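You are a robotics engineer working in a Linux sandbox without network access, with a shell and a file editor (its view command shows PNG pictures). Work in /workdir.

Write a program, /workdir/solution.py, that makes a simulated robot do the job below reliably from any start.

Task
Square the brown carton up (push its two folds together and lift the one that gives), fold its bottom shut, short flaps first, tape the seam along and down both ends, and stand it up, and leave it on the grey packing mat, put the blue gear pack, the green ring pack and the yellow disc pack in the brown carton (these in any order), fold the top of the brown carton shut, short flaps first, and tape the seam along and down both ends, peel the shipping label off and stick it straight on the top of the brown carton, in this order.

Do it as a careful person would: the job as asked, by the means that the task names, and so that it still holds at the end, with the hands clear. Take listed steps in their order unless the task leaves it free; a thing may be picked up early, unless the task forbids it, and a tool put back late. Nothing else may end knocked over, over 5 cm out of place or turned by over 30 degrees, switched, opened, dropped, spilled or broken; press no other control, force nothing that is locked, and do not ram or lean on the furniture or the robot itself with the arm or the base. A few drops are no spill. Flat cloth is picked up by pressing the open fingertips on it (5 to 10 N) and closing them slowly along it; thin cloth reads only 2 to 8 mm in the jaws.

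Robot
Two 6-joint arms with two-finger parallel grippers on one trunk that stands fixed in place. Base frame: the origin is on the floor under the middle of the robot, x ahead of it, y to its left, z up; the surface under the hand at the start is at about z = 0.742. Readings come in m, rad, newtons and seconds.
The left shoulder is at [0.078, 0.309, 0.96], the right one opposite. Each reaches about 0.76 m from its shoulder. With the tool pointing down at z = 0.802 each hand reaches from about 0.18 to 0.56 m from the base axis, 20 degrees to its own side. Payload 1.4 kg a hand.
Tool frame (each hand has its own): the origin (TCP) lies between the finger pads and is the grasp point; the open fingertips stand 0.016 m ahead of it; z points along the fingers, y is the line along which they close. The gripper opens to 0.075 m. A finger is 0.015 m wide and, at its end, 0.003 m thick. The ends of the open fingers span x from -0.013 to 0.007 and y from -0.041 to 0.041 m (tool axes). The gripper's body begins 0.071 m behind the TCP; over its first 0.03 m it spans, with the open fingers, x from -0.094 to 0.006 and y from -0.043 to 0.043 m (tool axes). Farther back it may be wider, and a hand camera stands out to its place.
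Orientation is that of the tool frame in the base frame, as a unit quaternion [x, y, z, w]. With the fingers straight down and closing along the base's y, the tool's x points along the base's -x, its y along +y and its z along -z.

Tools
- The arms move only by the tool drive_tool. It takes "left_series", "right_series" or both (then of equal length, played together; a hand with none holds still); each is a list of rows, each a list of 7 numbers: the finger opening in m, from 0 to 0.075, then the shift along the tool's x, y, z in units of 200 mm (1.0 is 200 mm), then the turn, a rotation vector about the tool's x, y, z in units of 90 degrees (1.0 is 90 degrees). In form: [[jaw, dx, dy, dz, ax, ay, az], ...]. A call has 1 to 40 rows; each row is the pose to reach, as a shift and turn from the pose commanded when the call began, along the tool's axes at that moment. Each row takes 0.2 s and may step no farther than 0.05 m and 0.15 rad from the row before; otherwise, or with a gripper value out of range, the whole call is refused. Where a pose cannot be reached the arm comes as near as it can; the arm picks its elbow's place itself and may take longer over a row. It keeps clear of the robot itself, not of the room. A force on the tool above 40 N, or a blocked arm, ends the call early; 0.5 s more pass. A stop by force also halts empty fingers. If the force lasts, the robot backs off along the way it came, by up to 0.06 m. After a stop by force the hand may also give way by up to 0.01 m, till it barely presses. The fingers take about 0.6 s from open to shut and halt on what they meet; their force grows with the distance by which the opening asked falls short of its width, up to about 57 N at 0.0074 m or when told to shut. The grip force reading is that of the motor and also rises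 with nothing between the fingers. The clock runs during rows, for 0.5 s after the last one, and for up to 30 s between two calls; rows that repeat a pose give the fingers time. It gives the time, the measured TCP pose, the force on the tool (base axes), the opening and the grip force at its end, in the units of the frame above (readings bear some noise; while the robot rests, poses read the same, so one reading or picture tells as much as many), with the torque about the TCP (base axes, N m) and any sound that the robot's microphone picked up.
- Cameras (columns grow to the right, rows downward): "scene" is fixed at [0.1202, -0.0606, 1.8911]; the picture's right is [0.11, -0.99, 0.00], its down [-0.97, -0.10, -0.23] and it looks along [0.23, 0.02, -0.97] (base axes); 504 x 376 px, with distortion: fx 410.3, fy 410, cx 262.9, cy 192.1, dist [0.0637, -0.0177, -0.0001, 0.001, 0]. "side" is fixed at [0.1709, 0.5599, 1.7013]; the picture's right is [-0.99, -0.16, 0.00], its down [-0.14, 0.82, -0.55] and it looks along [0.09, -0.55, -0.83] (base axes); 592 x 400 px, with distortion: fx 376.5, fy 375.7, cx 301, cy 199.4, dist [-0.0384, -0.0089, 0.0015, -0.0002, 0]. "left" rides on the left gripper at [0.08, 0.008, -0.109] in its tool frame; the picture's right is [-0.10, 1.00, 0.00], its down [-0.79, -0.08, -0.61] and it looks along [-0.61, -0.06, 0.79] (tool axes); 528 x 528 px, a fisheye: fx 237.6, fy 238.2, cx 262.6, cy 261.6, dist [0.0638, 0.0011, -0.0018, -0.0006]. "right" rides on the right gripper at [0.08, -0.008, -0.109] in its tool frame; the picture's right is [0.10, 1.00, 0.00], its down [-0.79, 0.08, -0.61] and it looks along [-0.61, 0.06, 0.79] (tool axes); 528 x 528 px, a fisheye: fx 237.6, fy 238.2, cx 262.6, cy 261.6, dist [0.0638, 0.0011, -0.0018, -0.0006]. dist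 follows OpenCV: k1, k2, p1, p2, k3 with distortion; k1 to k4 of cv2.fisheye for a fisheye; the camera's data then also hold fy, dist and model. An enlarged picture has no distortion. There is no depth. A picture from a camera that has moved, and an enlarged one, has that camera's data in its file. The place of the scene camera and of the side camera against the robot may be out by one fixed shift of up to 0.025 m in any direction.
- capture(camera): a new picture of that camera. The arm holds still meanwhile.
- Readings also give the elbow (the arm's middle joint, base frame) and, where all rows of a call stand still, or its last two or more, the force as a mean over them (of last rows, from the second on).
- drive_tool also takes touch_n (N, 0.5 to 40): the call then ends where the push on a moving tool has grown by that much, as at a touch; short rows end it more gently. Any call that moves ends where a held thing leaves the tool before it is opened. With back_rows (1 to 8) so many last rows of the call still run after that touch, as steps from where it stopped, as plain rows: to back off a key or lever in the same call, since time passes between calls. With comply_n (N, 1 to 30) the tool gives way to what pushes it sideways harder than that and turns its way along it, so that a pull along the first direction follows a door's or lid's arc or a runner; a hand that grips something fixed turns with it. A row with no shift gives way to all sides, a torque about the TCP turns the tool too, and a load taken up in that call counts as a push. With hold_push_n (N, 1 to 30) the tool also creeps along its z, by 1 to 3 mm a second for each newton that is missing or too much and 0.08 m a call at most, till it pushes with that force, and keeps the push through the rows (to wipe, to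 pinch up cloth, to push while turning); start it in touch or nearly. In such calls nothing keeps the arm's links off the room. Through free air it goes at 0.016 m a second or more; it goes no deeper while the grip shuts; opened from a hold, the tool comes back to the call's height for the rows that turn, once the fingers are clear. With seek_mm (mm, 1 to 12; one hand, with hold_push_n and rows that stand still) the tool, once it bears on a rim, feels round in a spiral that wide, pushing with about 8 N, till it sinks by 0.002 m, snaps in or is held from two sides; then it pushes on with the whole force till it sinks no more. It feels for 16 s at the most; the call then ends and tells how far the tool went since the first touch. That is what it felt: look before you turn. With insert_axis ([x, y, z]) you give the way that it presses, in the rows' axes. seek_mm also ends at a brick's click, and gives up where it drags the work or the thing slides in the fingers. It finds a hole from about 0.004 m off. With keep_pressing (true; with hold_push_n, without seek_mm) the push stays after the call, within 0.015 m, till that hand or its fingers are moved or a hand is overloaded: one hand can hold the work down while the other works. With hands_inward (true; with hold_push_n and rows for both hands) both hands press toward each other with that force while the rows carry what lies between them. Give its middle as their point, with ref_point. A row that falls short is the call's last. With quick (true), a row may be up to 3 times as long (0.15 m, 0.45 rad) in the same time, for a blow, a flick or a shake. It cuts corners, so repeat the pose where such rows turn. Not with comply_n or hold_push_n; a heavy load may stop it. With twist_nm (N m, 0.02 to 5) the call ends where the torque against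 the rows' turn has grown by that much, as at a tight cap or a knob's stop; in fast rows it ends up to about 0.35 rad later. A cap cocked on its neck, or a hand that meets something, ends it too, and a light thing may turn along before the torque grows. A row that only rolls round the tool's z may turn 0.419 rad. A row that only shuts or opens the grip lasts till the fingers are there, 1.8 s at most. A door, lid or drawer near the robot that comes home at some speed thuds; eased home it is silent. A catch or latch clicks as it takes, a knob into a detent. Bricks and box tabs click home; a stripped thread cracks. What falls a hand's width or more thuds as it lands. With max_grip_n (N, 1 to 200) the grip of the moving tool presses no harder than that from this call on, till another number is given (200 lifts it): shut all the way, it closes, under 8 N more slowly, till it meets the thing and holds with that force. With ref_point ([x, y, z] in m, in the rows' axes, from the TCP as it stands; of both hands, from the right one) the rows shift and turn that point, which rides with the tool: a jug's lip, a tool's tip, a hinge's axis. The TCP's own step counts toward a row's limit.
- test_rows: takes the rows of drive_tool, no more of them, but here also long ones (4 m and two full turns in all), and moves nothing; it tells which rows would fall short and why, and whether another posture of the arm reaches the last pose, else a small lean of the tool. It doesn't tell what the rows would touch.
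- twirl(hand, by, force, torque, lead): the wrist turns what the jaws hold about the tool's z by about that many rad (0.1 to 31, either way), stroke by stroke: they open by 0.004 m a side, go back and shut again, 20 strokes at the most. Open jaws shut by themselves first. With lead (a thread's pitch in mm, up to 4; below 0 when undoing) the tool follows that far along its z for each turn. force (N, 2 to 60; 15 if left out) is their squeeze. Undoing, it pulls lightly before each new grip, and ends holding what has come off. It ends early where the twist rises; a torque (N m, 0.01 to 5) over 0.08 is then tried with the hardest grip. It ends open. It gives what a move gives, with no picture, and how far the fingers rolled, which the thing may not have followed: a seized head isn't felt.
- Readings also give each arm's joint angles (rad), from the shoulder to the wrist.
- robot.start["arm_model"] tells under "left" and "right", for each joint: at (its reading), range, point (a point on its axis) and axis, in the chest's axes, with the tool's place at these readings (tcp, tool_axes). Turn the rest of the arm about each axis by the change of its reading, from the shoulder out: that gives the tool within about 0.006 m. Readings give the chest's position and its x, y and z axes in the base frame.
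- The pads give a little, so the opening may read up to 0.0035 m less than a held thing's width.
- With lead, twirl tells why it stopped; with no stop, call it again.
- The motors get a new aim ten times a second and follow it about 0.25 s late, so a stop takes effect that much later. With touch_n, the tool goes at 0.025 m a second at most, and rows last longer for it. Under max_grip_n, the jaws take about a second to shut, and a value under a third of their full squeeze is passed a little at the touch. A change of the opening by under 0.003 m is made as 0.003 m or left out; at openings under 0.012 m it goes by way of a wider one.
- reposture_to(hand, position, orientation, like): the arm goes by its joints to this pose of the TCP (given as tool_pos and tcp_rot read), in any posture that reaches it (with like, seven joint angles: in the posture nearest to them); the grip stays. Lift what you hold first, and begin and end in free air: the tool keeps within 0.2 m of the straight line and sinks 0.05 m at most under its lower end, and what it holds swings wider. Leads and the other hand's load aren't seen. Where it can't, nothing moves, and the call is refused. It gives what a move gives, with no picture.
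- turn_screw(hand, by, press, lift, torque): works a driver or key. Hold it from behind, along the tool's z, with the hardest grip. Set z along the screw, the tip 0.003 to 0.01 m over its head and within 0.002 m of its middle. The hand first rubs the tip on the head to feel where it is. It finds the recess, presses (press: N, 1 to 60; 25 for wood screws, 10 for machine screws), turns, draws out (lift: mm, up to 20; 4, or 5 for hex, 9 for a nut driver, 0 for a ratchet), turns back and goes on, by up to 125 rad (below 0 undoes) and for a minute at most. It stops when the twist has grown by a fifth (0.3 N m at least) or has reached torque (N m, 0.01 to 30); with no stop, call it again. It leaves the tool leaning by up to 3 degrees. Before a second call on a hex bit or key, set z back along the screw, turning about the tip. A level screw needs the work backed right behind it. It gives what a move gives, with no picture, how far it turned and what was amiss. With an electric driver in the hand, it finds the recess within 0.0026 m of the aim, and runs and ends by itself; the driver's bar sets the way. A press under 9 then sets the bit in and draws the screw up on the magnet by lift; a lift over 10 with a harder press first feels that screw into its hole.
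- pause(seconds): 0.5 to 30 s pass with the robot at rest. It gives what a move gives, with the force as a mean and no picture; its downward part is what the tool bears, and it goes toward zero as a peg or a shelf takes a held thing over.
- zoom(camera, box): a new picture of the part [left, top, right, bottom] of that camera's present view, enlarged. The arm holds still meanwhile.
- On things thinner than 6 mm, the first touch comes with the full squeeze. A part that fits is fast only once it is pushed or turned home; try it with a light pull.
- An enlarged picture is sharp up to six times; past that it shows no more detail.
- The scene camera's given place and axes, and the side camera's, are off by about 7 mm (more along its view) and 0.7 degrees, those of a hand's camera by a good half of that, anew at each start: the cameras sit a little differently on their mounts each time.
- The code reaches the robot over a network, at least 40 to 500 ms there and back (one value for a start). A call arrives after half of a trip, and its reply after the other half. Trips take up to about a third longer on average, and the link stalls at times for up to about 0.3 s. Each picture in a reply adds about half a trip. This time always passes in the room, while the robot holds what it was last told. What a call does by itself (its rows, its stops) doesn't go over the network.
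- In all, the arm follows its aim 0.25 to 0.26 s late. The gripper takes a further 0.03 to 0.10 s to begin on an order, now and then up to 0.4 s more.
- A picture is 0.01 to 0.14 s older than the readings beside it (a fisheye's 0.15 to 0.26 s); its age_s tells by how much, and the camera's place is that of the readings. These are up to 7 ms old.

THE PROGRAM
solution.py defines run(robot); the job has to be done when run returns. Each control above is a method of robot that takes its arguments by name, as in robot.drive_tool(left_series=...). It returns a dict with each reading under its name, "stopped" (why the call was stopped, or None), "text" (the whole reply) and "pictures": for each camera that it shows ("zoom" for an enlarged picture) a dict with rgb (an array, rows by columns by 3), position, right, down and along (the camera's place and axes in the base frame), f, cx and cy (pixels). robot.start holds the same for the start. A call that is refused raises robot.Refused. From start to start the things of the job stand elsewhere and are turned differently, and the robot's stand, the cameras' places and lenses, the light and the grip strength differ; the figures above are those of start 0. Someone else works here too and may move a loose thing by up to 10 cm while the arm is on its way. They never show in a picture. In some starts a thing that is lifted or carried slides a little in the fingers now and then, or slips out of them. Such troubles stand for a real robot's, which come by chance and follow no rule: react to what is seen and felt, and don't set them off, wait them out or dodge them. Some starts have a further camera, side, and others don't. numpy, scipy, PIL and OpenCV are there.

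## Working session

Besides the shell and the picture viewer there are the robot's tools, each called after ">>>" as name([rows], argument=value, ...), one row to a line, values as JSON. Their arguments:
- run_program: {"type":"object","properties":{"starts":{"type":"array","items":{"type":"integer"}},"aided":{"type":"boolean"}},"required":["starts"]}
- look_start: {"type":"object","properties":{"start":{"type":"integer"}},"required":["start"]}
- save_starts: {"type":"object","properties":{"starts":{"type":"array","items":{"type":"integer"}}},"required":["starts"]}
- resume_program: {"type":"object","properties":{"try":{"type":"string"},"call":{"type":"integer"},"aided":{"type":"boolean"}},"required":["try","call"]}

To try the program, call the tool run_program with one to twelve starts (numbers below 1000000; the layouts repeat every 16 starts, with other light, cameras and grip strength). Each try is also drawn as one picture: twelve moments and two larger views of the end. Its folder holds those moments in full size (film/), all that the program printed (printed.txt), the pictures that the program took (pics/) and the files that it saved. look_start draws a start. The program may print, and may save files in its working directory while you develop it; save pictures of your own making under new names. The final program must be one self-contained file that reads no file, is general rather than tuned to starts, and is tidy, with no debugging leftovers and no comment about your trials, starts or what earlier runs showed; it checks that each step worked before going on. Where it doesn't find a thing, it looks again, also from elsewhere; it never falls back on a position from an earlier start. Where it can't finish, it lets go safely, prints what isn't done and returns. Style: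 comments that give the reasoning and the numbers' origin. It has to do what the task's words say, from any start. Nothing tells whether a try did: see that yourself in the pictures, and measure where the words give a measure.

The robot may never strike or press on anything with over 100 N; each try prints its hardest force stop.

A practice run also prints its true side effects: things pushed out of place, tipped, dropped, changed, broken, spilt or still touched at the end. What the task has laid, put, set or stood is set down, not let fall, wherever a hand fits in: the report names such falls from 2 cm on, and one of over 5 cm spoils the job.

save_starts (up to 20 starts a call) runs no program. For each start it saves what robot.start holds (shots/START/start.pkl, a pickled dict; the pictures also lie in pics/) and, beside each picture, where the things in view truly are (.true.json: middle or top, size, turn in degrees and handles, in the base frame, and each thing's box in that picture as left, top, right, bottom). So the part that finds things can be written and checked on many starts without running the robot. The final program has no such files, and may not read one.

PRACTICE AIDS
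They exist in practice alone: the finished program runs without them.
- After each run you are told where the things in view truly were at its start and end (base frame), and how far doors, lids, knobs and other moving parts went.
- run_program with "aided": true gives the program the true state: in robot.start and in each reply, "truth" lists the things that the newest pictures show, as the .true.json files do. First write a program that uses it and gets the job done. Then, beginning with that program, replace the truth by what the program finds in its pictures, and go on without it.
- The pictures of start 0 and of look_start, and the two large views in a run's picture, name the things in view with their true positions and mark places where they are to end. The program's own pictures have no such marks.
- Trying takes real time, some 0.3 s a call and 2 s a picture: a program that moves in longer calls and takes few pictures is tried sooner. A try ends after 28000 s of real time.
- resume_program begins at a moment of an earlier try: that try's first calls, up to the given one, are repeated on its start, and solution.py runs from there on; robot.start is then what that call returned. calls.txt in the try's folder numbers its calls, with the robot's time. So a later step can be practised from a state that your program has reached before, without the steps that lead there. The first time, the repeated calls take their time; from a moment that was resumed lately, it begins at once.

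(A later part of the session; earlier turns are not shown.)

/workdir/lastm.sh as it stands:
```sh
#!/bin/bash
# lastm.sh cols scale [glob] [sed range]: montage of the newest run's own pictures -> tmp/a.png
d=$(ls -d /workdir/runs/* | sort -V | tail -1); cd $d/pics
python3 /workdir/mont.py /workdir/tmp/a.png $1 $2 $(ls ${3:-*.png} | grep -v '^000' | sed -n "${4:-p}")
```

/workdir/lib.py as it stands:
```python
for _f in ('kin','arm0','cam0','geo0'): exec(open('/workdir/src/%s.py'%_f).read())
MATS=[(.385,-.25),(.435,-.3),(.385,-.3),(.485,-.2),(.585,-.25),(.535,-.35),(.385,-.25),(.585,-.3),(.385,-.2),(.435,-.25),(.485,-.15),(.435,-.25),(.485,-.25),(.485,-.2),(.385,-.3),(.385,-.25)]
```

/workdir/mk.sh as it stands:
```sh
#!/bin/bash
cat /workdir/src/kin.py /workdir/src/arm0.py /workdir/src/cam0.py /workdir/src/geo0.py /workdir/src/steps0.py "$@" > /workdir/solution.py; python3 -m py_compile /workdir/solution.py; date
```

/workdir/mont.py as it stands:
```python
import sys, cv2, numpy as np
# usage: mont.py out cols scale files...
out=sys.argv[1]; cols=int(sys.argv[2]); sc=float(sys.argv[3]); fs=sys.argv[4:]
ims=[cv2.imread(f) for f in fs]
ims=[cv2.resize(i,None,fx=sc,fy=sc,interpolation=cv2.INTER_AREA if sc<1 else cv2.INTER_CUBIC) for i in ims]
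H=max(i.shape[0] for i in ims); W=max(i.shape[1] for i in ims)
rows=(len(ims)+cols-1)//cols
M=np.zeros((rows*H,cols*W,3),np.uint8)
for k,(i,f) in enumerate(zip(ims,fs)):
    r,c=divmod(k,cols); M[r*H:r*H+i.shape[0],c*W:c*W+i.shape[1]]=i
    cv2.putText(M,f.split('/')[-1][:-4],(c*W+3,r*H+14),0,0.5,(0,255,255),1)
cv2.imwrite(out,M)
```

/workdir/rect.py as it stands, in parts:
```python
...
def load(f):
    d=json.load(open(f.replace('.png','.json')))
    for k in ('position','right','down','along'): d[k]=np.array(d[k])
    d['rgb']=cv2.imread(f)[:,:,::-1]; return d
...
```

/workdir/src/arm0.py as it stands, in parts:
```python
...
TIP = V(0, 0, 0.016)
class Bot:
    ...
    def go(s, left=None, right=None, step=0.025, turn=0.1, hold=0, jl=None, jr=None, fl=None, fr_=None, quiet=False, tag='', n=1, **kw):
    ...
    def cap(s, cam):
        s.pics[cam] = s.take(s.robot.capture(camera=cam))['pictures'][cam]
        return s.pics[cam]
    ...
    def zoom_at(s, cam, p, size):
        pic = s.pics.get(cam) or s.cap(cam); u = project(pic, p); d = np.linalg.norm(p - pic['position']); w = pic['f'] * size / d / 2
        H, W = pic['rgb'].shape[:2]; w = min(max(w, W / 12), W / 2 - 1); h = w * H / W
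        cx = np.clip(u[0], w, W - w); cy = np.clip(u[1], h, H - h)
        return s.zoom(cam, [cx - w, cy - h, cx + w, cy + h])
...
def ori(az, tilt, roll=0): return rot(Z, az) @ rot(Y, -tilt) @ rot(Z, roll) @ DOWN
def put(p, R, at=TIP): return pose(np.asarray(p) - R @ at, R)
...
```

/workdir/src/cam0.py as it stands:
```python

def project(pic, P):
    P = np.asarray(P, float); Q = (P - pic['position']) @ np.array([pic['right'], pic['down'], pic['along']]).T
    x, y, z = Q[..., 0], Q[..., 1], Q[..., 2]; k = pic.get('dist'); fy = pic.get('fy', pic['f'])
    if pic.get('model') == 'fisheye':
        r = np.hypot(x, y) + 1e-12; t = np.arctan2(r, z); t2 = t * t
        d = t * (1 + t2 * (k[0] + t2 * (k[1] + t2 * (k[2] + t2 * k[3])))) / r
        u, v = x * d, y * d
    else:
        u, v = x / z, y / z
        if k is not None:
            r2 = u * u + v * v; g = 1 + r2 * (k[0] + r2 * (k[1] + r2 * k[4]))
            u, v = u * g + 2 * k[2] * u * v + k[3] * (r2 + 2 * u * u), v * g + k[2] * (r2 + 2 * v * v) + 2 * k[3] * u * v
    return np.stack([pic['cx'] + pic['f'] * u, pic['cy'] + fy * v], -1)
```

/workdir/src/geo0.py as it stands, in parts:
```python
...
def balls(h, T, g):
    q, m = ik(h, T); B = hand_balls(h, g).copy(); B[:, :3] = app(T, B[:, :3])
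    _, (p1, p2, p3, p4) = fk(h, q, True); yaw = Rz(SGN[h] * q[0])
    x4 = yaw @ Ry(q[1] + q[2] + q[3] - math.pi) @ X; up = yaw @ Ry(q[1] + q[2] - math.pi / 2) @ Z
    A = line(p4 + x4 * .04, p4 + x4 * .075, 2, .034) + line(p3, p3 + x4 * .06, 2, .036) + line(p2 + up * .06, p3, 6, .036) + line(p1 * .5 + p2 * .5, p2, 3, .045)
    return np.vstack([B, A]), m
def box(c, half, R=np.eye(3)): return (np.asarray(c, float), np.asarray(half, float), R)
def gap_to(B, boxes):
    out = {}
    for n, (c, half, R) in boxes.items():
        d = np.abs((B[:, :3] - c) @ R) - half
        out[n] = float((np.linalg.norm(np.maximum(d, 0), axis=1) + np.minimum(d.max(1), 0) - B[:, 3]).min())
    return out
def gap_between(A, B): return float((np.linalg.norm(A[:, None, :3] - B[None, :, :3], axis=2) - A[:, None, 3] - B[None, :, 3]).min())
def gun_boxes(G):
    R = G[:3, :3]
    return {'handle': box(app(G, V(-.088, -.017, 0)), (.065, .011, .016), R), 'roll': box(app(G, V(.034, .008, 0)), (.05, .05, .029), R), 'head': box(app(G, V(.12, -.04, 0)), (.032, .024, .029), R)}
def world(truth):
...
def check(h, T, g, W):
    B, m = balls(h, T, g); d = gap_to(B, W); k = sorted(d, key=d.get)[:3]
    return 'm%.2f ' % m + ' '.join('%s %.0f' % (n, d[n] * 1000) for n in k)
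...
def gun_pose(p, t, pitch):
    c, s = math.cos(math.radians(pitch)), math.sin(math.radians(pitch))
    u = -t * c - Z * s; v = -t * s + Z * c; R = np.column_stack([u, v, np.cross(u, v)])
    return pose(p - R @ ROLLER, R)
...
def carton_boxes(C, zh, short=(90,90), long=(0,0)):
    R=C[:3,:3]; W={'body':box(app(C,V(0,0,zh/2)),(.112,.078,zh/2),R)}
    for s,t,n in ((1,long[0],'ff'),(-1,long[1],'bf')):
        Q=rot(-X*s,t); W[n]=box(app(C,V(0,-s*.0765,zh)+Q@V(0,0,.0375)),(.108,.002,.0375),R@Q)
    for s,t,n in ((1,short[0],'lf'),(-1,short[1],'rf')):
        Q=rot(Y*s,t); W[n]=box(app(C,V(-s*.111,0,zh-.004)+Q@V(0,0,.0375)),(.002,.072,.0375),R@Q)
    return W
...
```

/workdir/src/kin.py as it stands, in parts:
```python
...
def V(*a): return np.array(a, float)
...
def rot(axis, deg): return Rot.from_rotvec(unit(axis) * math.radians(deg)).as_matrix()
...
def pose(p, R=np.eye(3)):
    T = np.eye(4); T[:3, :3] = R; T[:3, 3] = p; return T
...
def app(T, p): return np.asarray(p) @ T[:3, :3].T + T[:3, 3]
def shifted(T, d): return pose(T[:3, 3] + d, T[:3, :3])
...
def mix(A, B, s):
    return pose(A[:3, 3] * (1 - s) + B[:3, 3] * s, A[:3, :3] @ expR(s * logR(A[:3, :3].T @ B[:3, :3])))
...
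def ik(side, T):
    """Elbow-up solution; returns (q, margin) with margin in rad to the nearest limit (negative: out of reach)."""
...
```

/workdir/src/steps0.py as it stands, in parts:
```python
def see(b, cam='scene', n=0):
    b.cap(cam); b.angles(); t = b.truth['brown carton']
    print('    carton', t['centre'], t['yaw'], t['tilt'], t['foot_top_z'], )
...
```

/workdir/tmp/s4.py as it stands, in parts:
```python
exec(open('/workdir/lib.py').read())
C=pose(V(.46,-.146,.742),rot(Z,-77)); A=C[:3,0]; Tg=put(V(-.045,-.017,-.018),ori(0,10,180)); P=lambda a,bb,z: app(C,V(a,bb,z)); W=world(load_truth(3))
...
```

View /workdir/tmp/a.png

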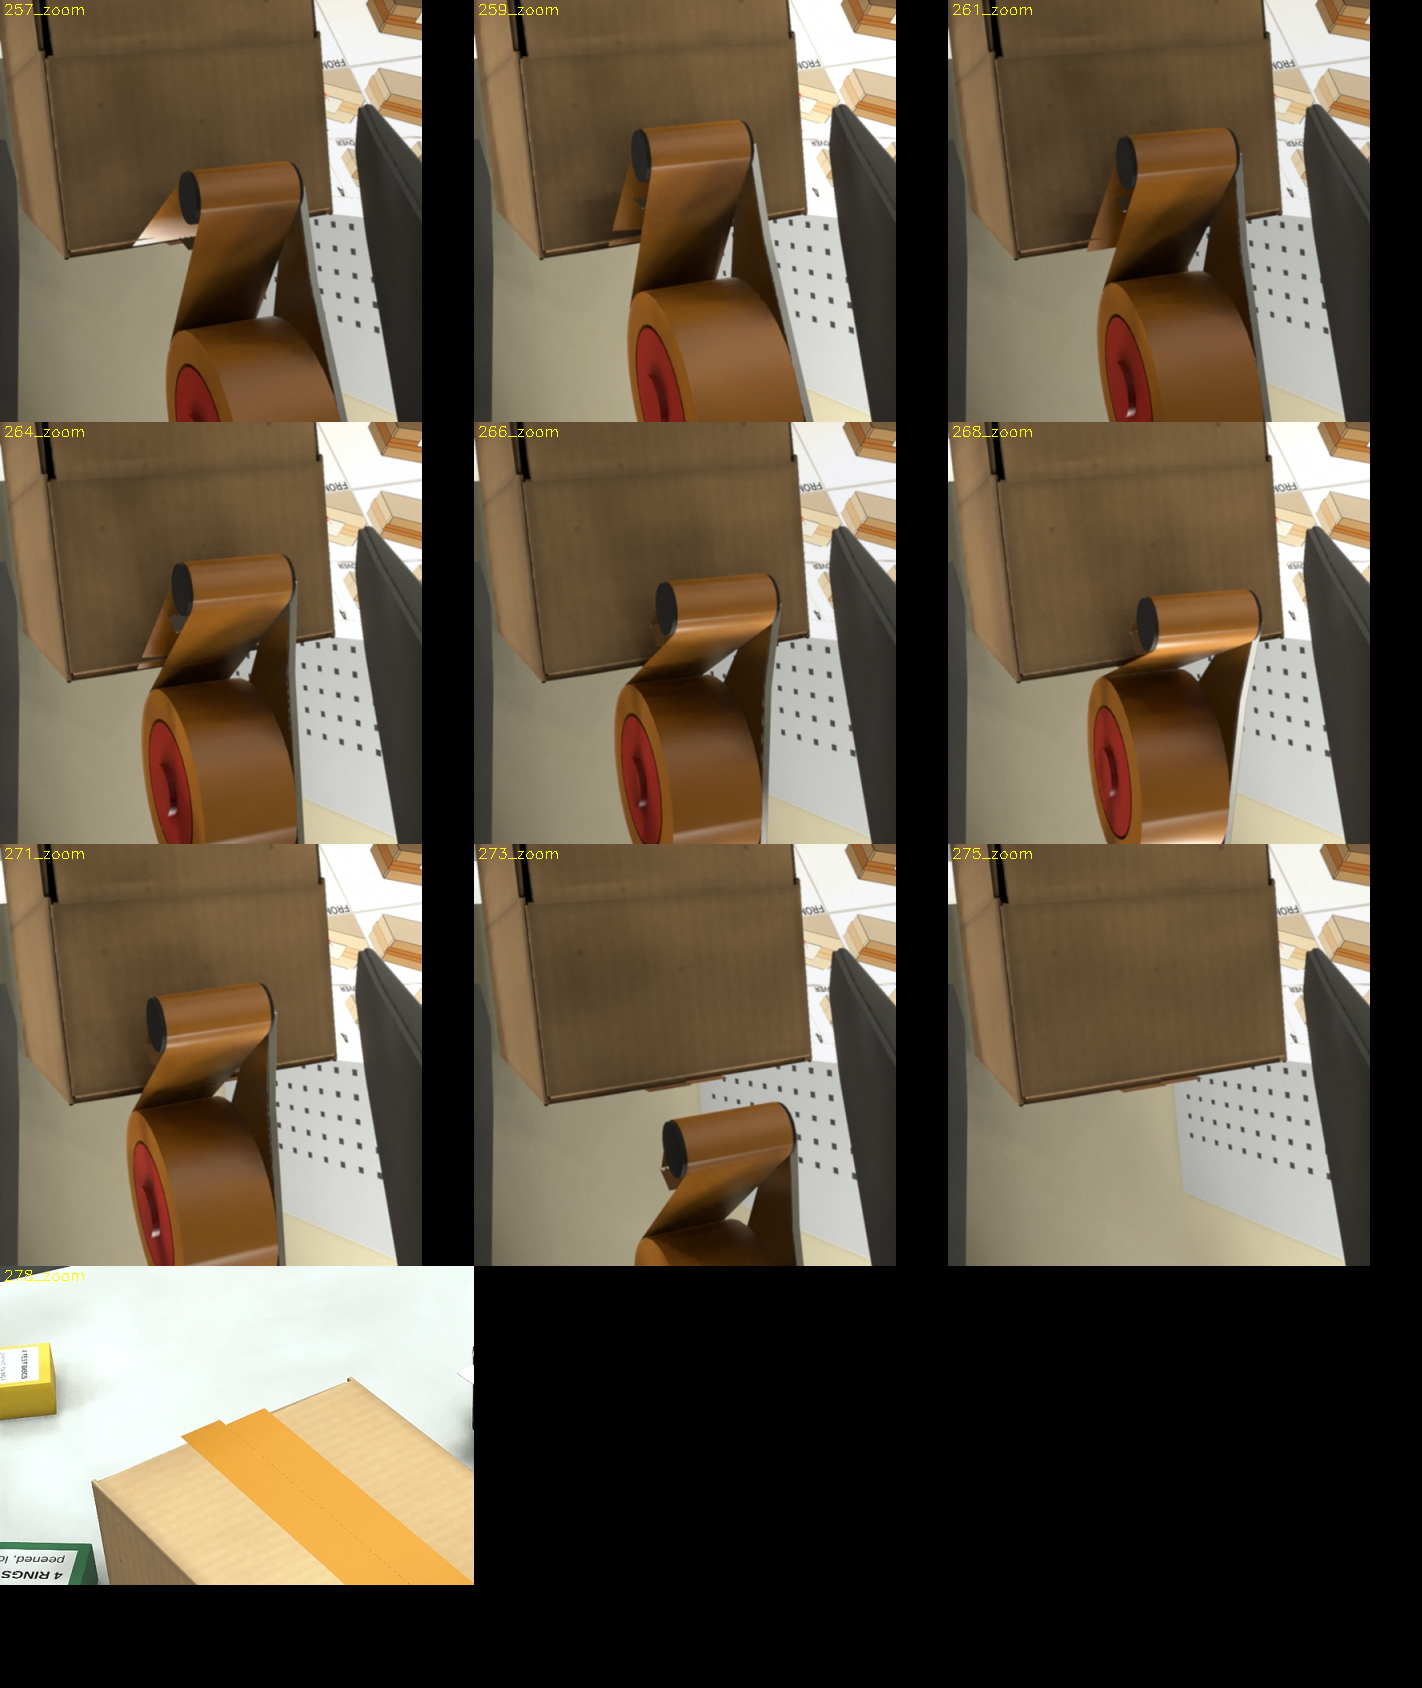

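```bash
cd /workdir && cat > tmp/c.py <<'E'
exec(open('/workdir/lib.py').read())
import itertools
Tg=put(V(-.045,-.017,-.018),ori(0,10,180))
def search(cx,cy,yaw,zt,ph):
    C=pose(V(cx,cy,.742),rot(Z,yaw)); P=lambda a,bb,z: app(C,V(a,bb,z))
    W={'bar': box((.06, 0, .86), (.12, .42, .033)), 'table': box((.6, 0, .7), (.435, 1, .042))}
    Gs=[gun_pose(P(a,0,z),-C[:3,0],ph) for a,z in ((-.1,zt+.012),(-.124,zt),(-.124,zt-.06))]
    RB=[balls('right',G@Tg,.02) for G in Gs]; mr=min(m for _,m in RB); wr=min(min(gap_to(B,W).values()) for B,_ in RB)
    res=[]
    for a,bb,az,tilt,roll in itertools.product((-.04,0,.04,.08),(-.04,0,.04),(-30,-15,0,15,30,45),(10,20,30,40,50),(0,-90,90)):
        T=put(P(a,bb,zt),ori(yaw+az,tilt,roll)); q,m=ik('left',T)
        if m<.2: continue
        B,_=balls('left',T,.0)
        g=min(min(gap_between(B,R) for R,_ in RB),min(min(gap_to(B,gun_boxes(G)).values()) for G in Gs))
        res.append((round(g,3),round(m,2),a,bb,az,tilt,roll))
    res.sort(reverse=True); print(cx,cy,yaw,zt,ph,'right m%.2f w%.3f'%(mr,wr),res[:2])
for c in ((.46,-.146,-77),(.42,-.08,-77),(.455,-.25,-77),(.505,-.2,-77),(.46,-.146,-90),(.46,-.146,-60)):
    for zt in (.18,.107):
        for ph in (0,20): search(*c,zt,ph)
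E
python3 tmp/c.py
```

```text
0.46 -0.146 -77 0.18 0 right m0.34 w-0.015 [(0.029, 0.82, 0, -0.04, 45, 50, 0), (0.026, np.float64(0.41), 0.04, -0.04, 15, 40, -90)]
0.46 -0.146 -77 0.18 20 right m0.38 w0.066 [(0.006, 0.74, -0.04, -0.04, 45, 40, 0), (0.004, 0.8, -0.04, -0.04, 30, 40, 0)]
0.46 -0.146 -77 0.107 0 right m0.34 w-0.023 [(0.035, 0.53, 0.04, 0, 45, 50, 0), (0.033, np.float64(0.35), 0.04, 0, 15, 40, -90)]
0.46 -0.146 -77 0.107 20 right m0.38 w0.001 [(0.02, np.float64(0.38), 0, -0.04, 15, 30, -90), (0.017, 0.99, -0.04, -0.04, 45, 40, 0)]
0.42 -0.08 -77 0.18 0 right m0.24 w-0.034 [(0.025, np.float64(0.63), 0, -0.04, 30, 40, -90), (0.024, np.float64(0.37), 0, -0.04, 15, 40, -90)]
0.42 -0.08 -77 0.18 20 right m0.27 w0.057 [(0.012, np.float64(1.13), -0.04, -0.04, 45, 40, 0), (0.01, np.float64(1.23), 0, -0.04, 45, 50, 0)]
0.42 -0.08 -77 0.107 0 right m0.18 w-0.056 [(0.044, np.float64(0.4), 0.04, -0.04, 15, 30, -90), (0.043, np.float64(1.24), 0.04, -0.04, 30, 50, 0)]
0.42 -0.08 -77 0.107 20 right m0.27 w-0.016 [(0.017, np.float64(1.13), -0.04, -0.04, 45, 40, 0), (0.015, np.float64(0.37), 0, -0.04, 15, 40, -90)]
0.455 -0.25 -77 0.18 0 right m0.20 w-0.025 [(0.007, 0.48, -0.04, -0.04, 30, 50, 0), (0.006, np.float64(0.46), -0.04, -0.04, 15, 40, -90)]
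0.455 -0.25 -77 0.18 20 right m0.46 w0.064 [(-0.021, 0.35, -0.04, -0.04, 45, 50, 0), (-0.023, np.float64(0.46), -0.04, -0.04, 15, 40, -90)]
0.455 -0.25 -77 0.107 0 right m0.06 w-0.027 [(0.007, 0.33, 0, -0.04, 15, 50, 0), (0.005, 0.68, -0.04, -0.04, 30, 50, 0)]
0.455 -0.25 -77 0.107 20 right m0.33 w-0.007 [(0.006, 0.68, -0.04, -0.04, 30, 50, 0), (-0.005, 0.55, -0.04, -0.04, 45, 50, 0)]
0.505 -0.2 -77 0.18 0 right m0.42 w0.021 [(0.023, 0.29, 0, -0.04, 15, 40, -90), (0.02, 0.51, -0.04, -0.04, 45, 50, 0)]
0.505 -0.2 -77 0.18 20 right m0.51 w0.079 [(-0.017, 0.56, -0.04, -0.04, 15, 50, 0), (-0.018, np.float64(0.26), -0.04, -0.04, 45, 40, 90)]
0.505 -0.2 -77 0.107 0 right m0.31 w0.012 [(0.018, 0.32, -0.04, -0.04, 45, 40, 0), (0.017, 0.3, 0.04, 0, 15, 50, -90)]
0.505 -0.2 -77 0.107 20 right m0.51 w0.030 [(0.012, 0.32, -0.04, -0.04, 45, 40, 0), (0.004, 0.42, 0, -0.04, 15, 50, 0)]
0.46 -0.146 -90 0.18 0 right m0.14 w0.036 [(0.036, 0.46, 0.04, 0, 45, 50, 0), (0.035, np.float64(0.41), 0, -0.04, 30, 30, -90)]
0.46 -0.146 -90 0.18 20 right m0.26 w0.081 [(0.011, 0.53, 0, -0.04, 30, 40, 0), (0.01, 0.37, -0.04, -0.04, 45, 30, 0)]
0.46 -0.146 -90 0.107 0 right m-0.00 w-0.048 [(0.04, np.float64(0.35), 0.04, 0.04, 30, 40, -90), (0.039, 0.34, 0, -0.04, 45, 30, 0)]
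0.46 -0.146 -90 0.107 20 right m0.26 w0.063 [(0.017, 0.67, 0, -0.04, 15, 40, 0), (0.015, 0.51, 0, 0, 30, 40, 0)]
0.46 -0.146 -60 0.18 0 right m0.19 w-0.034 [(0.024, np.float64(0.67), 0, -0.04, 15, 40, -90), (0.024, np.float64(0.44), 0.04, -0.04, 0, 50, -90)]
0.46 -0.146 -60 0.18 20 right m0.53 w0.055 [(0.006, 1.06, -0.04, -0.04, 30, 50, 0), (0.006, 0.44, -0.04, 0.04, -30, 50, 0)]
0.46 -0.146 -60 0.107 0 right m0.04 w-0.064 [(0.038, 0.51, 0.04, -0.04, 30, 50, 0), (0.036, 0.26, 0.04, 0.04, -15, 50, 0)]
0.46 -0.146 -60 0.107 20 right m0.29 w-0.018 [(0.02, np.float64(0.97), -0.04, -0.04, 45, 50, 0), (0.013, 0.71, -0.04, -0.04, 45, 40, 0)]
```

```bash
cd /workdir && cat > tmp/c.py <<'E'
exec(open('/workdir/lib.py').read())
import sys
rng=np.random.default_rng(0)
def search(cx,cy,yaw,zt,ph,tau=10,u=-.045):
    Tg=put(V(u,-.017,-.018),ori(0,tau,180))
    C=pose(V(cx,cy,.742),rot(Z,yaw)); P=lambda a,bb,z: app(C,V(a,bb,z))
    W={'bar': box((.06, 0, .86), (.12, .42, .033)), 'table': box((.6, 0, .7), (.435, 1, .042))}
    Gs=[gun_pose(P(a,0,z),-C[:3,0],ph) for a,z in ((-.1,zt+.012),(-.124,zt-.05))]
    RB=[balls('right',G@Tg,.02) for G in Gs]; mr=min(m for _,m in RB); wr=min(min(gap_to(B,W).values()) for B,_ in RB)
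    RBa=np.vstack([B for B,_ in RB]); gb={k+str(i):v for i,G in enumerate(Gs) for k,v in gun_boxes(G).items()}
    def f(x):
        a,bb,az,tilt,roll=x
        T=put(P(a,bb,zt),ori(yaw+az,tilt,roll)); q,m=ik('left',T)
        if m<.15: return -1+m
        B,_=balls('left',T,.0)
        top=gap_to(B[B[:,3]>.005],{'b':box(P(0,0,zt/2),(.11,.077,zt/2),C[:3,:3])})['b']
        return min(gap_between(B,RBa),min(gap_to(B,gb).values())+.015,top+.04)
    out=[]
    for lo,hi in ((V(-.09,.02,-70,10,-120),V(.09,.06,0,65,120)),(V(-.09,-.06,0,10,-120),V(.09,.06,80,65,120))):
        xs=lo+(hi-lo)*rng.random((150,5)); v=[f(x) for x in xs]; x=xs[np.argmax(v)]; best=max(v)
        for i in range(150):
            y=np.clip(x+(hi-lo)*rng.normal(size=5)*.15*(1-i/170),lo,hi); w=f(y)
            if w>best: best,x=w,y
        out.append('%.0f @ %s'%(best*1e3,(x*V(1e3,1e3,1,1,1)).round()))
    print(cx,cy,yaw,zt,'p',ph,'tau',tau,'right m%.2f w%.0f'%(mr,wr*1e3),*out,flush=True)
for c in eval(sys.argv[1]):
    for yaw in (-60,-77,-95):
        for zt in (.18,.107):
            for ph in (15,35): search(*c,yaw,zt,ph)
E
(python3 tmp/c.py "[(.44,-.1)]" > tmp/o1 & python3 tmp/c.py "[(.48,-.23)]" > tmp/o2; wait); cat tmp/o1 tmp/o2
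```

```text
0.44 -0.1 -60 0.18 p 15 tau 10 right m0.47 w34 42 @ [-80.  60. -29.  63.  18.] 33 @ [-41. -60.  31.  50.  16.]
0.44 -0.1 -60 0.18 p 35 tau 10 right m0.57 w84 38 @ [-90.  60. -39.  61.  14.] 6 @ [ 19. -40.   0.  40.  46.]
0.44 -0.1 -60 0.107 p 15 tau 10 right m0.40 w-30 45 @ [-83.  60. -38.  58.  25.] 40 @ [-40. -60.  34.  50.   7.]
0.44 -0.1 -60 0.107 p 35 tau 10 right m0.57 w37 47 @ [-50.  60. -35.  65.  14.] 17 @ [-44. -48.  40.  34.   3.]
0.44 -0.1 -77 0.18 p 15 tau 10 right m0.30 w48 1 @ [-87.  59.  -1.  65.   8.] 33 @ [-51. -60.  44.  40.   2.]
0.44 -0.1 -77 0.18 p 35 tau 10 right m0.38 w113 -14 @ [-82.  45.  -1.  47.  25.] -17 @ [-51. -38.  50.  21.  73.]
0.44 -0.1 -77 0.107 p 15 tau 10 right m0.30 w-19 1 @ [-38.  38. -15.  59. -20.] 31 @ [-87. -60.  77.  31. -27.]
0.44 -0.1 -77 0.107 p 35 tau 10 right m0.38 w56 2 @ [-90.  54. -15.  60.   2.] 9 @ [-88. -60.  17.  18. -10.]
0.44 -0.1 -95 0.18 p 15 tau 10 right m-0.27 w30 17 @ [ 56.  20.   0.  56. -61.] 62 @ [-21. -60.  73.  24. -69.]
0.44 -0.1 -95 0.18 p 35 tau 10 right m0.01 w62 -32 @ [-78.  35.   0.  61.  34.] 0 @ [-88. -39.  47.  17. -44.]
0.44 -0.1 -95 0.107 p 15 tau 10 right m-0.28 w2 39 @ [ 71.  20.   0.  51. -69.] 72 @ [ 22. -60.  28.  28.  -7.]
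0.44 -0.1 -95 0.107 p 35 tau 10 right m0.13 w63 -7 @ [ 65.  21.   0.  51. -67.] 10 @ [-28. -42.  41.  24.  31.]
0.48 -0.23 -60 0.18 p 15 tau 10 right m0.29 w45 46 @ [-84.  60. -38.  65.  16.] 19 @ [-37. -60.  18.  43.  33.]
0.48 -0.23 -60 0.18 p 35 tau 10 right m0.58 w110 46 @ [-90.  60. -41.  65.  19.] 6 @ [27. 60.  0. 65. 97.]
0.48 -0.23 -60 0.107 p 15 tau 10 right m0.00 w-27 49 @ [-51.  60. -37.  65.  14.] 31 @ [-34. -50.  36.  46.  20.]
0.48 -0.23 -60 0.107 p 35 tau 10 right m0.34 w50 47 @ [-89.  60. -43.  65.  19.] 1 @ [-73. -56.   6.  32.  -5.]
0.48 -0.23 -77 0.18 p 15 tau 10 right m0.47 w57 12 @ [-90.  56. -16.  62.   1.] 10 @ [-90. -60.  61.  39.  11.]
0.48 -0.23 -77 0.18 p 35 tau 10 right m0.58 w138 -5 @ [-90.  46.  -7.  65.  71.] -30 @ [-79. -11.  70.  54.  12.]
0.48 -0.23 -77 0.107 p 15 tau 10 right m0.37 w2 25 @ [-90.  60. -14.  64.  25.] 26 @ [-42. -52.  24.  47.  11.]
0.48 -0.23 -77 0.107 p 35 tau 10 right m0.58 w68 -7 @ [-90.  55. -18.  59.  -8.] -20 @ [-90.  56.  43.  35.  52.]
0.48 -0.23 -95 0.18 p 15 tau 10 right m0.30 w92 -30 @ [-63.  33.  -0.  65. -23.] 14 @ [-87. -60.  18.  36. -32.]
0.48 -0.23 -95 0.18 p 35 tau 10 right m0.38 w123 -40 @ [ 14.  34.   0.  65. -78.] -29 @ [-90. -60.  35.  64. 106.]
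0.48 -0.23 -95 0.107 p 15 tau 10 right m0.30 w72 -12 @ [-76.  36.  -1.  65.  -3.] 15 @ [-45. -60.  14.  41.  29.]
0.48 -0.23 -95 0.107 p 35 tau 10 right m0.38 w110 -38 @ [-90.  60.   0.  65. -21.] 31 @ [  49.  -59.   76.   65. -120.]
```

```bash
cd /workdir && python3 - <<'E'
s=open('tmp/c.py').read()
s=s.replace("for lo,hi in ((V(-.09,.02,-70,10,-120),V(.09,.06,0,65,120)),(V(-.09,-.06,0,10,-120),V(.09,.06,80,65,120))):","for lo,hi in ((V(-.06,.0,-90,10,-60),V(.09,.055,0,55,60)),):")
s=s.replace("for yaw in (-60,-77,-95):","for yaw in (-30,-40,-50,-60):").replace("for ph in (15,35):","for ph in (33,):")
s=s.replace("    print(cx,cy,yaw,zt,'p'","    Bs,ms=balls('right',gun_pose(P(.124,0,zt-.05),-C[:3,0],85)@Tg,.02); out.append('start m%.2f'%ms)\n    print(cx,cy,yaw,zt,'p'")
open('tmp/c.py','w').write(s)
E
(python3 tmp/c.py "[(.42,-.1),(.42,-.22)]" > tmp/o1 & python3 tmp/c.py "[(.47,-.27),(.52,-.2)]" > tmp/o2; wait); cat tmp/o1 tmp/o2
```

```text
0.42 -0.1 -30 0.18 p 33 tau 10 right m0.31 w65 91 @ [ 35.  55. -61.  46.  39.] start m0.53
0.42 -0.1 -30 0.107 p 33 tau 10 right m0.16 w-8 92 @ [ 59.  43. -51.  33.  -3.] start m0.53
0.42 -0.1 -40 0.18 p 33 tau 10 right m0.54 w66 72 @ [ 12.  55. -50.  55.  52.] start m0.68
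0.42 -0.1 -40 0.107 p 33 tau 10 right m0.29 w-7 74 @ [ 31.  55. -49.  55.  13.] start m0.68
0.42 -0.1 -50 0.18 p 33 tau 10 right m0.62 w67 47 @ [-29.  55. -42.  55.  16.] start m0.86
0.42 -0.1 -50 0.107 p 33 tau 10 right m0.44 w0 54 @ [ 12.  55. -39.  55.  -4.] start m0.75
0.42 -0.1 -60 0.18 p 33 tau 10 right m0.51 w72 21 @ [-18.  25. -24.  51.  29.] start m0.80
0.42 -0.1 -60 0.107 p 33 tau 10 right m0.51 w16 36 @ [-20.  55. -24.  52.  42.] start m0.60
0.42 -0.22 -30 0.18 p 33 tau 10 right m0.03 w65 81 @ [ 46.  52. -46.  55.  24.] start m0.27
0.42 -0.22 -30 0.107 p 33 tau 10 right m-0.25 w-8 86 @ [ 49.  55. -50.  54.  32.] start m0.27
0.42 -0.22 -40 0.18 p 33 tau 10 right m0.14 w66 69 @ [ 33.  55. -45.  55.  -9.] start m0.38
0.42 -0.22 -40 0.107 p 33 tau 10 right m-0.02 w-7 48 @ [ 51.   0. -46.  55. -20.] start m0.38
0.42 -0.22 -50 0.18 p 33 tau 10 right m0.33 w67 52 @ [  4.  54. -34.  55.  42.] start m0.52
0.42 -0.22 -50 0.107 p 33 tau 10 right m0.20 w0 52 @ [-29.  54. -52.  51.  14.] start m0.52
0.42 -0.22 -60 0.18 p 33 tau 10 right m0.55 w72 43 @ [-60.  55. -42.  55.  26.] start m0.68
0.42 -0.22 -60 0.107 p 33 tau 10 right m0.34 w16 30 @ [ -7.  29. -29.  50.  34.] start m0.68
0.47 -0.27 -30 0.18 p 33 tau 10 right m0.02 w40 36 @ [-60.  55. -75.  55. -59.] start m0.21
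0.47 -0.27 -30 0.107 p 33 tau 10 right m-0.26 w-6 58 @ [ -9.  55. -46.  55.  54.] start m0.21
0.47 -0.27 -40 0.18 p 33 tau 10 right m0.05 w78 43 @ [-59.  55. -45.  55.  42.] start m0.32
0.47 -0.27 -40 0.107 p 33 tau 10 right m-0.16 w11 16 @ [-16.   0. -32.  55.  27.] start m0.32
0.47 -0.27 -50 0.18 p 33 tau 10 right m0.21 w88 39 @ [-60.  55. -34.  55.  23.] start m0.46
0.47 -0.27 -50 0.107 p 33 tau 10 right m0.08 w33 28 @ [-24.  49. -23.  55.  41.] start m0.46
0.47 -0.27 -60 0.18 p 33 tau 10 right m0.42 w99 -10 @ [-54.  21. -13.  51.   5.] start m0.60
0.47 -0.27 -60 0.107 p 33 tau 10 right m0.22 w42 4 @ [-19.  31. -33.  55. -51.] start m0.60
0.52 -0.2 -30 0.18 p 33 tau 10 right m0.11 w90 52 @ [-27.  55. -48.  55.  16.] start m0.35
0.52 -0.2 -30 0.107 p 33 tau 10 right m-0.05 w32 50 @ [ 36.  54. -32.  55. -27.] start m0.35
0.52 -0.2 -40 0.18 p 33 tau 10 right m0.28 w100 27 @ [ -1.  46. -32.  54. -33.] start m0.48
0.52 -0.2 -40 0.107 p 33 tau 10 right m0.11 w41 46 @ [-60.  55. -50.  55.  32.] start m0.48
0.52 -0.2 -50 0.18 p 33 tau 10 right m0.51 w117 36 @ [-60.  55. -30.  55.  17.] start m0.64
0.52 -0.2 -50 0.107 p 33 tau 10 right m0.24 w44 4 @ [15. 13. -6. 54. 60.] start m0.64
0.52 -0.2 -60 0.18 p 33 tau 10 right m0.70 w121 -0 @ [-60.  40. -17.  49. -13.] start m0.81
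0.52 -0.2 -60 0.107 p 33 tau 10 right m0.39 w49 6 @ [-45.  23. -30.  55.  -4.] start m0.81
```

```bash
cd /workdir && cp tmp/c.py tmp/cross.py && cat > tmp/c.py <<'E'
exec(open('/workdir/lib.py').read())
import pickle
L=pickle.load(open('runs/052_start19/state.pkl','rb')); e=L[-1]; C=e['S']['mem']['C']; Tg=e['S']['mem']['Tg']; yaw=-77
P=lambda a,bb,z: app(C,V(a,bb,z)); W=world(e['truth']); W.update(carton_boxes(C,.1775,long=(90,90)))
def both(TL,G,g=0):
    B,m=balls('left',TL,g); R,mr=balls('right',G@Tg,.02)
    return 'L %s | R %s | arms %.0f gun %.0f'%(check('left',TL,g,W),check('right',G@Tg,.02,W),gap_between(B,R)*1e3,min(gap_to(B,gun_boxes(G)).values())*1e3)
GP=lambda a,z,p: gun_pose(P(a,0,z),-C[:3,0],p)
Lw=[e['S']['des']['left'],put(V(.40,.30,1.12),ori(-20,50,0)),put(P(-.2,-.06,.40),ori(yaw+44,50,0)),put(P(-.05,-.06,.30),ori(yaw+44,42,0)),put(P(-.05,-.058,.18),ori(yaw+44,40,0))]
for u in (0,.3,.6,1): print(both(mix(Lw[0],Lw[1],u),GP(-.165,.19,100)))
for p in (70,40,15): print(p,both(Lw[1],GP(-.15,.185,p)))
for i in (1,2,3):
    for u in (.33,.66,1): print(i,both(mix(Lw[i],Lw[i+1],u),GP(-.15,.175,12)))
for a,z,p in ((-.124,.165,12),(-.124,.125,12),(-.124,.125,25),(-.124,.125,35),(-.124,.125,50)): print(z,p,both(Lw[-1],GP(a,z,p)))
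E
python3 tmp/c.py
```

```text
L m0.61 bar 11 body 136 ff 139 | R m1.01 ff 118 body 120 lf 123 | arms 100 gun 145
L m0.62 bar 76 body 185 ff 188 | R m1.01 ff 118 body 120 lf 123 | arms 125 gun 133
L m0.84 bar 130 body 271 lf 273 | R m1.01 ff 118 body 120 lf 123 | arms 181 gun 193
L m0.58 bar 150 yellow 353 table 356 | R m1.01 ff 118 body 120 lf 123 | arms 293 gun 311
70 L m0.58 bar 150 yellow 353 table 356 | R m0.71 ff 136 body 136 lf 140 | arms 169 gun 188
40 L m0.58 bar 150 yellow 353 table 356 | R m0.45 bar 136 body 151 ff 152 | arms 78 gun 82
15 L m0.58 bar 150 yellow 353 table 356 | R m0.34 bar 105 body 158 ff 161 | arms 80 gun 82
1 L m0.60 bar 149 body 332 ff 333 | R m0.33 bar 83 body 154 lf 158 | arms 48 gun 115
1 L m0.60 bar 151 body 279 ff 280 | R m0.33 bar 83 body 154 lf 158 | arms 27 gun 80
1 L m0.58 bar 154 ff 242 body 242 | R m0.33 bar 83 body 154 lf 158 | arms 45 gun 106
2 L m0.63 bar 153 ff 195 body 196 | R m0.33 bar 83 body 154 lf 158 | arms 43 gun 87
2 L m0.57 bar 148 ff 156 body 158 | R m0.33 bar 83 body 154 lf 158 | arms 44 gun 86
2 L m0.33 ff 123 body 125 lf 127 | R m0.33 bar 83 body 154 lf 158 | arms 28 gun 98
3 L m0.54 ff 83 body 85 lf 87 | R m0.33 bar 83 body 154 lf 158 | arms 31 gun 79
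3 L m0.73 ff 44 body 46 lf 48 | R m0.33 bar 83 body 154 lf 158 | arms 31 gun 69
3 L m0.89 ff 3 body 5 lf 7 | R m0.33 bar 83 body 154 lf 158 | arms 28 gun 47
0.165 12 L m0.89 ff 3 body 5 lf 7 | R m0.36 bar 74 body 128 ff 131 | arms 38 gun 40
0.125 12 L m0.89 ff 3 body 5 lf 7 | R m0.36 bar 35 body 118 lf 121 | arms 48 gun 51
0.125 25 L m0.89 ff 3 body 5 lf 7 | R m0.40 bar 90 body 106 ff 110 | arms 37 gun 37
0.125 35 L m0.89 ff 3 body 5 lf 7 | R m0.45 body 97 ff 100 lf 101 | arms 7 gun 26
0.125 50 L m0.89 ff 3 body 5 lf 7 | R m0.56 body 86 ff 88 lf 90 | arms -37 gun 16
```

```bash
cd /workdir && cat > exp/e39.py <<'E'

def run(robot):
    b = Bot(robot); b.cap('scene')
    C=b.mem['C']; yaw=-77; A, B = C[:3, 0], C[:3, 1]; P=lambda a,bb,z: app(C,V(a,bb,z)); Tg=b.mem['Tg']
    Lw=[put(V(.40,.30,1.12),ori(-20,50,0)),put(P(-.2,-.06,.42),ori(yaw+44,50,0)),put(P(-.05,-.06,.30),ori(yaw+44,42,0)),put(P(-.05,-.055,.195),ori(yaw+44,40,0))]
    b.at['left']=TIP
    b.go(left=Lw[0],quiet=True,jl=0)
    b.mem['pull']=0; b.mem['D']=V(0,0,1.)
    for a,z,ph in ((-.16,.19,70),(-.155,.185,40),(-.15,.175,12),(-.145,.17,12)): roll(b,a,z,ph,90,0,n=4)
    b.go(left=Lw[1:]); b.go(left=shifted(Lw[-1],-Z*.017),fl=-Z*9,n=5,hold=2); see(b); b.cap('side')
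    def look(): b.zoom_at('side',P(-.11,0,.16),.25)
    roll(b,-.13,.168,12,90,0); roll(b,-.124,.168,12,180,2); see(b); roll(b,-.124,.168,12,180,4); see(b); look()
    for z in (.16,.15,.14,.13,.12): roll(b,-.124,z,15,180,4.5); see(b)
    look()
    roll(b,-.135,.12,15,180,0); b.go(left=Lw[-1],fl=Z*0,quiet=True); b.go(left=Lw[-2::-1]); see(b)
    for ph in (35,50,62,75): roll(b,-.14,.115,ph,180,0)
    roll(b,-.17,.2,75,90,0); roll(b,-.17,.3,75,90,0); see(b); look(); 
    b.go(left=[put(P(-.35,-.02,.22),ori(yaw+45,55,0)),put(P(-.30,-.07,.12),ori(yaw+20,60,0))],quiet=True,jl=.075); b.cap('left'); b.zoom_at('left',P(-.11,0,.15),.2)
E
./mk.sh exp/e39.py
```

```text
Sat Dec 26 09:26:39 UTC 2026
```

>>> resume_program(try="052_start19", call=204, aided=true)

```text
start 19: the program ran to its end; ended at 352 s after 42 calls; force stops 0; side effects: pk gun is still touched; picture: runs/056_start19/film.png
truly, at the start (base frame, m): brown carton middle [0.476, -0.088, 0.744], turned -76.0 degrees; grey packing mat top [0.485, -0.2, 0.742], turned -90.0 degrees; blue gear pack middle [0.498, 0.085, 0.754], turned -175.0 degrees; brown carton inside top [0.432, -0.099, 0.82], turned -76.0 degrees; green ring pack middle [0.328, 0.078, 0.755], turned 153.0 degrees; yellow disc pack middle [0.386, 0.29, 0.754], turned -104.0 degrees; shipping label middle [0.665, 0.059, 0.815], turned -75.0 degrees; brown carton left bottom flap middle [0.385, -0.074, 0.75], turned to 0.0 degrees (shut 90.0, open 0.0); brown carton front bottom flap middle [0.389, -0.109, 0.744], turned to 0.0 degrees (shut 90.0, open 0.0); brown carton left wall middle [0.467, -0.054, 0.75], turned to 2.0 degrees (shut 90.0, open 0.0); brown carton back bottom flap middle [0.425, -0.255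, 0.753], turned to 0.0 degrees (shut 90.0, open 0.0); brown carton right bottom flap middle [0.437, -0.288, 0.746], turned to -0.0 degrees (shut 90.0, open 0.0); brown carton back wall middle [0.511, -0.234, 0.753], turned to 178.0 degrees (shut 90.0, open 0.0); brown carton left top flap middle [0.55, -0.034, 0.75], turned to 0.0 degrees (shut 90.0, open 0.0); brown carton front top flap middle [0.562, -0.067, 0.744], turned to 0.0 degrees (shut 90.0, open 0.0); brown carton right wall middle [0.519, -0.268, 0.746], turned to 2.0 degrees (shut 90.0, open 0.0)
truly, at the end (base frame, m): brown carton middle [0.39, -0.163, 0.868], turned -77.0 degrees; blue gear pack middle [0.498, 0.085, 0.754], turned -175.0 degrees; brown carton inside top [0.465, -0.146, 0.913], turned -77.0 degrees; green ring pack middle [0.328, 0.078, 0.755], turned 153.0 degrees; yellow disc pack middle [0.386, 0.29, 0.754], turned -104.0 degrees; shipping label middle [0.665, 0.059, 0.815], turned -75.0 degrees; red tape gun middle [0.42, 0.016, 1.196], turned -64.0 degrees; brown carton left wall middle [0.44, -0.04, 0.868], turned to 87.5 degrees (shut 90.0, open 0.0); brown carton left top flap middle [0.44, -0.041, 0.784], turned to 1.1 degrees (shut 90.0, open 0.0); brown carton left bottom flap middle [0.447, -0.077, 0.912], turned to 95.5 degrees (shut 90.0, open 0.0); brown carton front bottom flap middle [0.427, -0.154, 0.919], turned to 90.4 degrees (shut 90.0, open 0.0); brown carton front top flap middle [0.389, -0.163, 0.78], turned to -0.3 degrees (shut 90.0, open 0.0); brown carton back bottom flap middle [0.504, -0.143, 0.919], turned to 89.8 degrees (shut 90.0, open 0.0); brown carton back wall middle [0.541, -0.135, 0.868], turned to 92.5 degrees (shut 90.0, open 0.0); brown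 carton back top flap middle [0.539, -0.135, 0.78], turned to 2.8 degrees (shut 90.0, open 0.0); brown carton right bottom flap middle [0.483, -0.22, 0.914], turned to 91.3 degrees (shut 90.0, open 0.0)
truly, parts that move: brown carton left bottom flap turns from 90 (shut) to 0 (open) degrees: 0 at the start, 0 to 95.6 on the way, 95.5 at the end; brown carton front bottom flap turns from 90 (shut) to 0 (open) degrees: 0 at the start, 0 to 90.4 on the way, 90.4 at the end; brown carton left wall turns from 90 (shut) to 0 (open) degrees: 2 at the start, 2 to 87.5 on the way, 87.5 at the end; brown carton back bottom flap turns from 90 (shut) to 0 (open) degrees: 0 at the start, 0 to 89.9 on the way, 89.8 at the end; brown carton right bottom flap turns from 90 (shut) to 0 (open) degrees: -0 at the start, -0 to 91.4 on the way, 91.3 at the end; brown carton back wall turns from 90 (shut) to 0 (open) degrees: 178 at the start, 92.5 to 178 on the way, 92.5 at the end; brown carton left top flap turns from 90 (shut) to 0 (open) degrees: 0 at the start, 0 to 1.1 on the way, 1.1 at the end; brown carton front top flap turns from 90 (shut) to 0 (open) degrees: 0 at the start, -2.5 to 0.5 on the way, -0.3 at the end
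rw=87
    carton [0.392, -0.162, 0.868] -77.0 90 [0.818, 0.919]
  roll -124 168 p12 -> [-120.    0.  166.] rot [-1. -1. -0.] D [-0.3 -0.1  1.9] felt [ 3. -1.  2.]
    ang lb=96 fb=90 bb=90 rb=91 lt=1 ft=-2 rt=-0 bt=2 lw=87 bw=93 rw=87
    carton [0.392, -0.162, 0.868] -77.0 90 [0.818, 0.919]
   >> ['heard: rip']
  roll -124 160 p15 -> [-119.   -1.  165.] rot [-1. -3.  0.] D [-0.3 -0.   1.3] felt [ 4. -0.  1.]
    ang lb=96 fb=90 bb=90 rb=91 lt=1 ft=-2 rt=-0 bt=2 lw=87 bw=93 rw=87
    carton [0.392, -0.162, 0.868] -77.0 90 [0.818, 0.919]
  roll -124 150 p15 -> [-119.    1.  160.] rot [-1. -2. -0.] D [-0.3 -0.2  0.2] felt [ 3. -1.  1.]
    ang lb=96 fb=90 bb=90 rb=91 lt=1 ft=-2 rt=-0 bt=2 lw=87 bw=93 rw=87
    carton [0.392, -0.162, 0.868] -77.0 90 [0.818, 0.919]
  roll -124 140 p15 -> [-119.    1.  145.] rot [-1. -1. -0.] D [-0.3 -0.3 -0.4] felt [ 3. -1.  0.]
    ang lb=96 fb=90 bb=90 rb=91 lt=1 ft=-2 rt=-0 bt=2 lw=87 bw=93 rw=87
    carton [0.392, -0.162, 0.868] -77.0 90 [0.818, 0.919]
  roll -124 130 p15 -> [-118.    1.  133.] rot [-0.  0. -0.] D [-0.3 -0.3 -0.7] felt [ 3. -1.  1.]
    ang lb=96 fb=90 bb=90 rb=91 lt=1 ft=-2 rt=-0 bt=2 lw=87 bw=93 rw=87
    carton [0.392, -0.162, 0.868] -77.0 90 [0.818, 0.919]
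  roll -124 120 p15 -> [-119.    0.  119.] rot [-0.  0. -1.] D [-0.3 -0.3 -0.7] felt [ 3. -1.  0.]
    ang lb=96 fb=90 bb=90 rb=91 lt=1 ft=-2 rt=-0 bt=2 lw=88 bw=93 rw=87
    carton [0.392, -0.162, 0.868] -77.0 90 [0.818, 0.919]
  roll -135 120 p15 -> [-137.   -5.  114.] rot [ 0.  2. -0.] D [-0.1  0.3 -0. ] felt [0. 1. 0.]
t332.0  l [0.393 0.305 1.127] e [4 1 -3] [0 1 1] push [-2 0 2] F [-0 -1 1] g0.0
    ang lb=96 fb=90 bb=90 rb=91 lt=1 ft=-0 rt=-0 bt=2 lw=88 bw=92 rw=88
    carton [0.39, -0.163, 0.868] -77.0 90 [0.818, 0.919]
  roll -140 115 p35 -> [-143.    0.  106.] rot [-0.  0.  0.] D [0.3 0.2 0.9] felt [0. 0. 0.]
  roll -140 115 p50 -> [-137.    2.  113.] rot [ 0. -1. -0.] D [-0.1  0.   1.1] felt [-0. -1.  1.]
  roll -140 115 p62 -> [-141.    3.  117.] rot [ 1.  0. -0.] D [ 0.  -0.3  1. ] felt [-0. -0.  1.]
  roll -140 115 p75 -> [-148.    5.  122.] rot [1. 1. 1.] D [ 0.9 -0.8  0.1] felt [ 0.  0. -0.]
  roll -170 200 p75 -> [-154.   -7.  191.] rot [-2. -2. -0.] D [-0.8 -0.1  1.2] felt [-0. -2.  3.]
   >> ['heard: snap']
  roll -170 300 p75 -> [-183.    5.  309.] rot [ 2.  3. -0.] D [ 0.6 -0.6  0.2] felt [ 0. -0.  0.]
    ang lb=96 fb=90 bb=90 rb=91 lt=1 ft=-0 rt=-0 bt=2 lw=88 bw=92 rw=88
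    carton [0.39, -0.163, 0.868] -77.0 90 [0.818, 0.919]
```

```bash
cd /workdir && ./lastm.sh 3 0.8 '*zoom.png *side.png'
```

```text
(no output)
```

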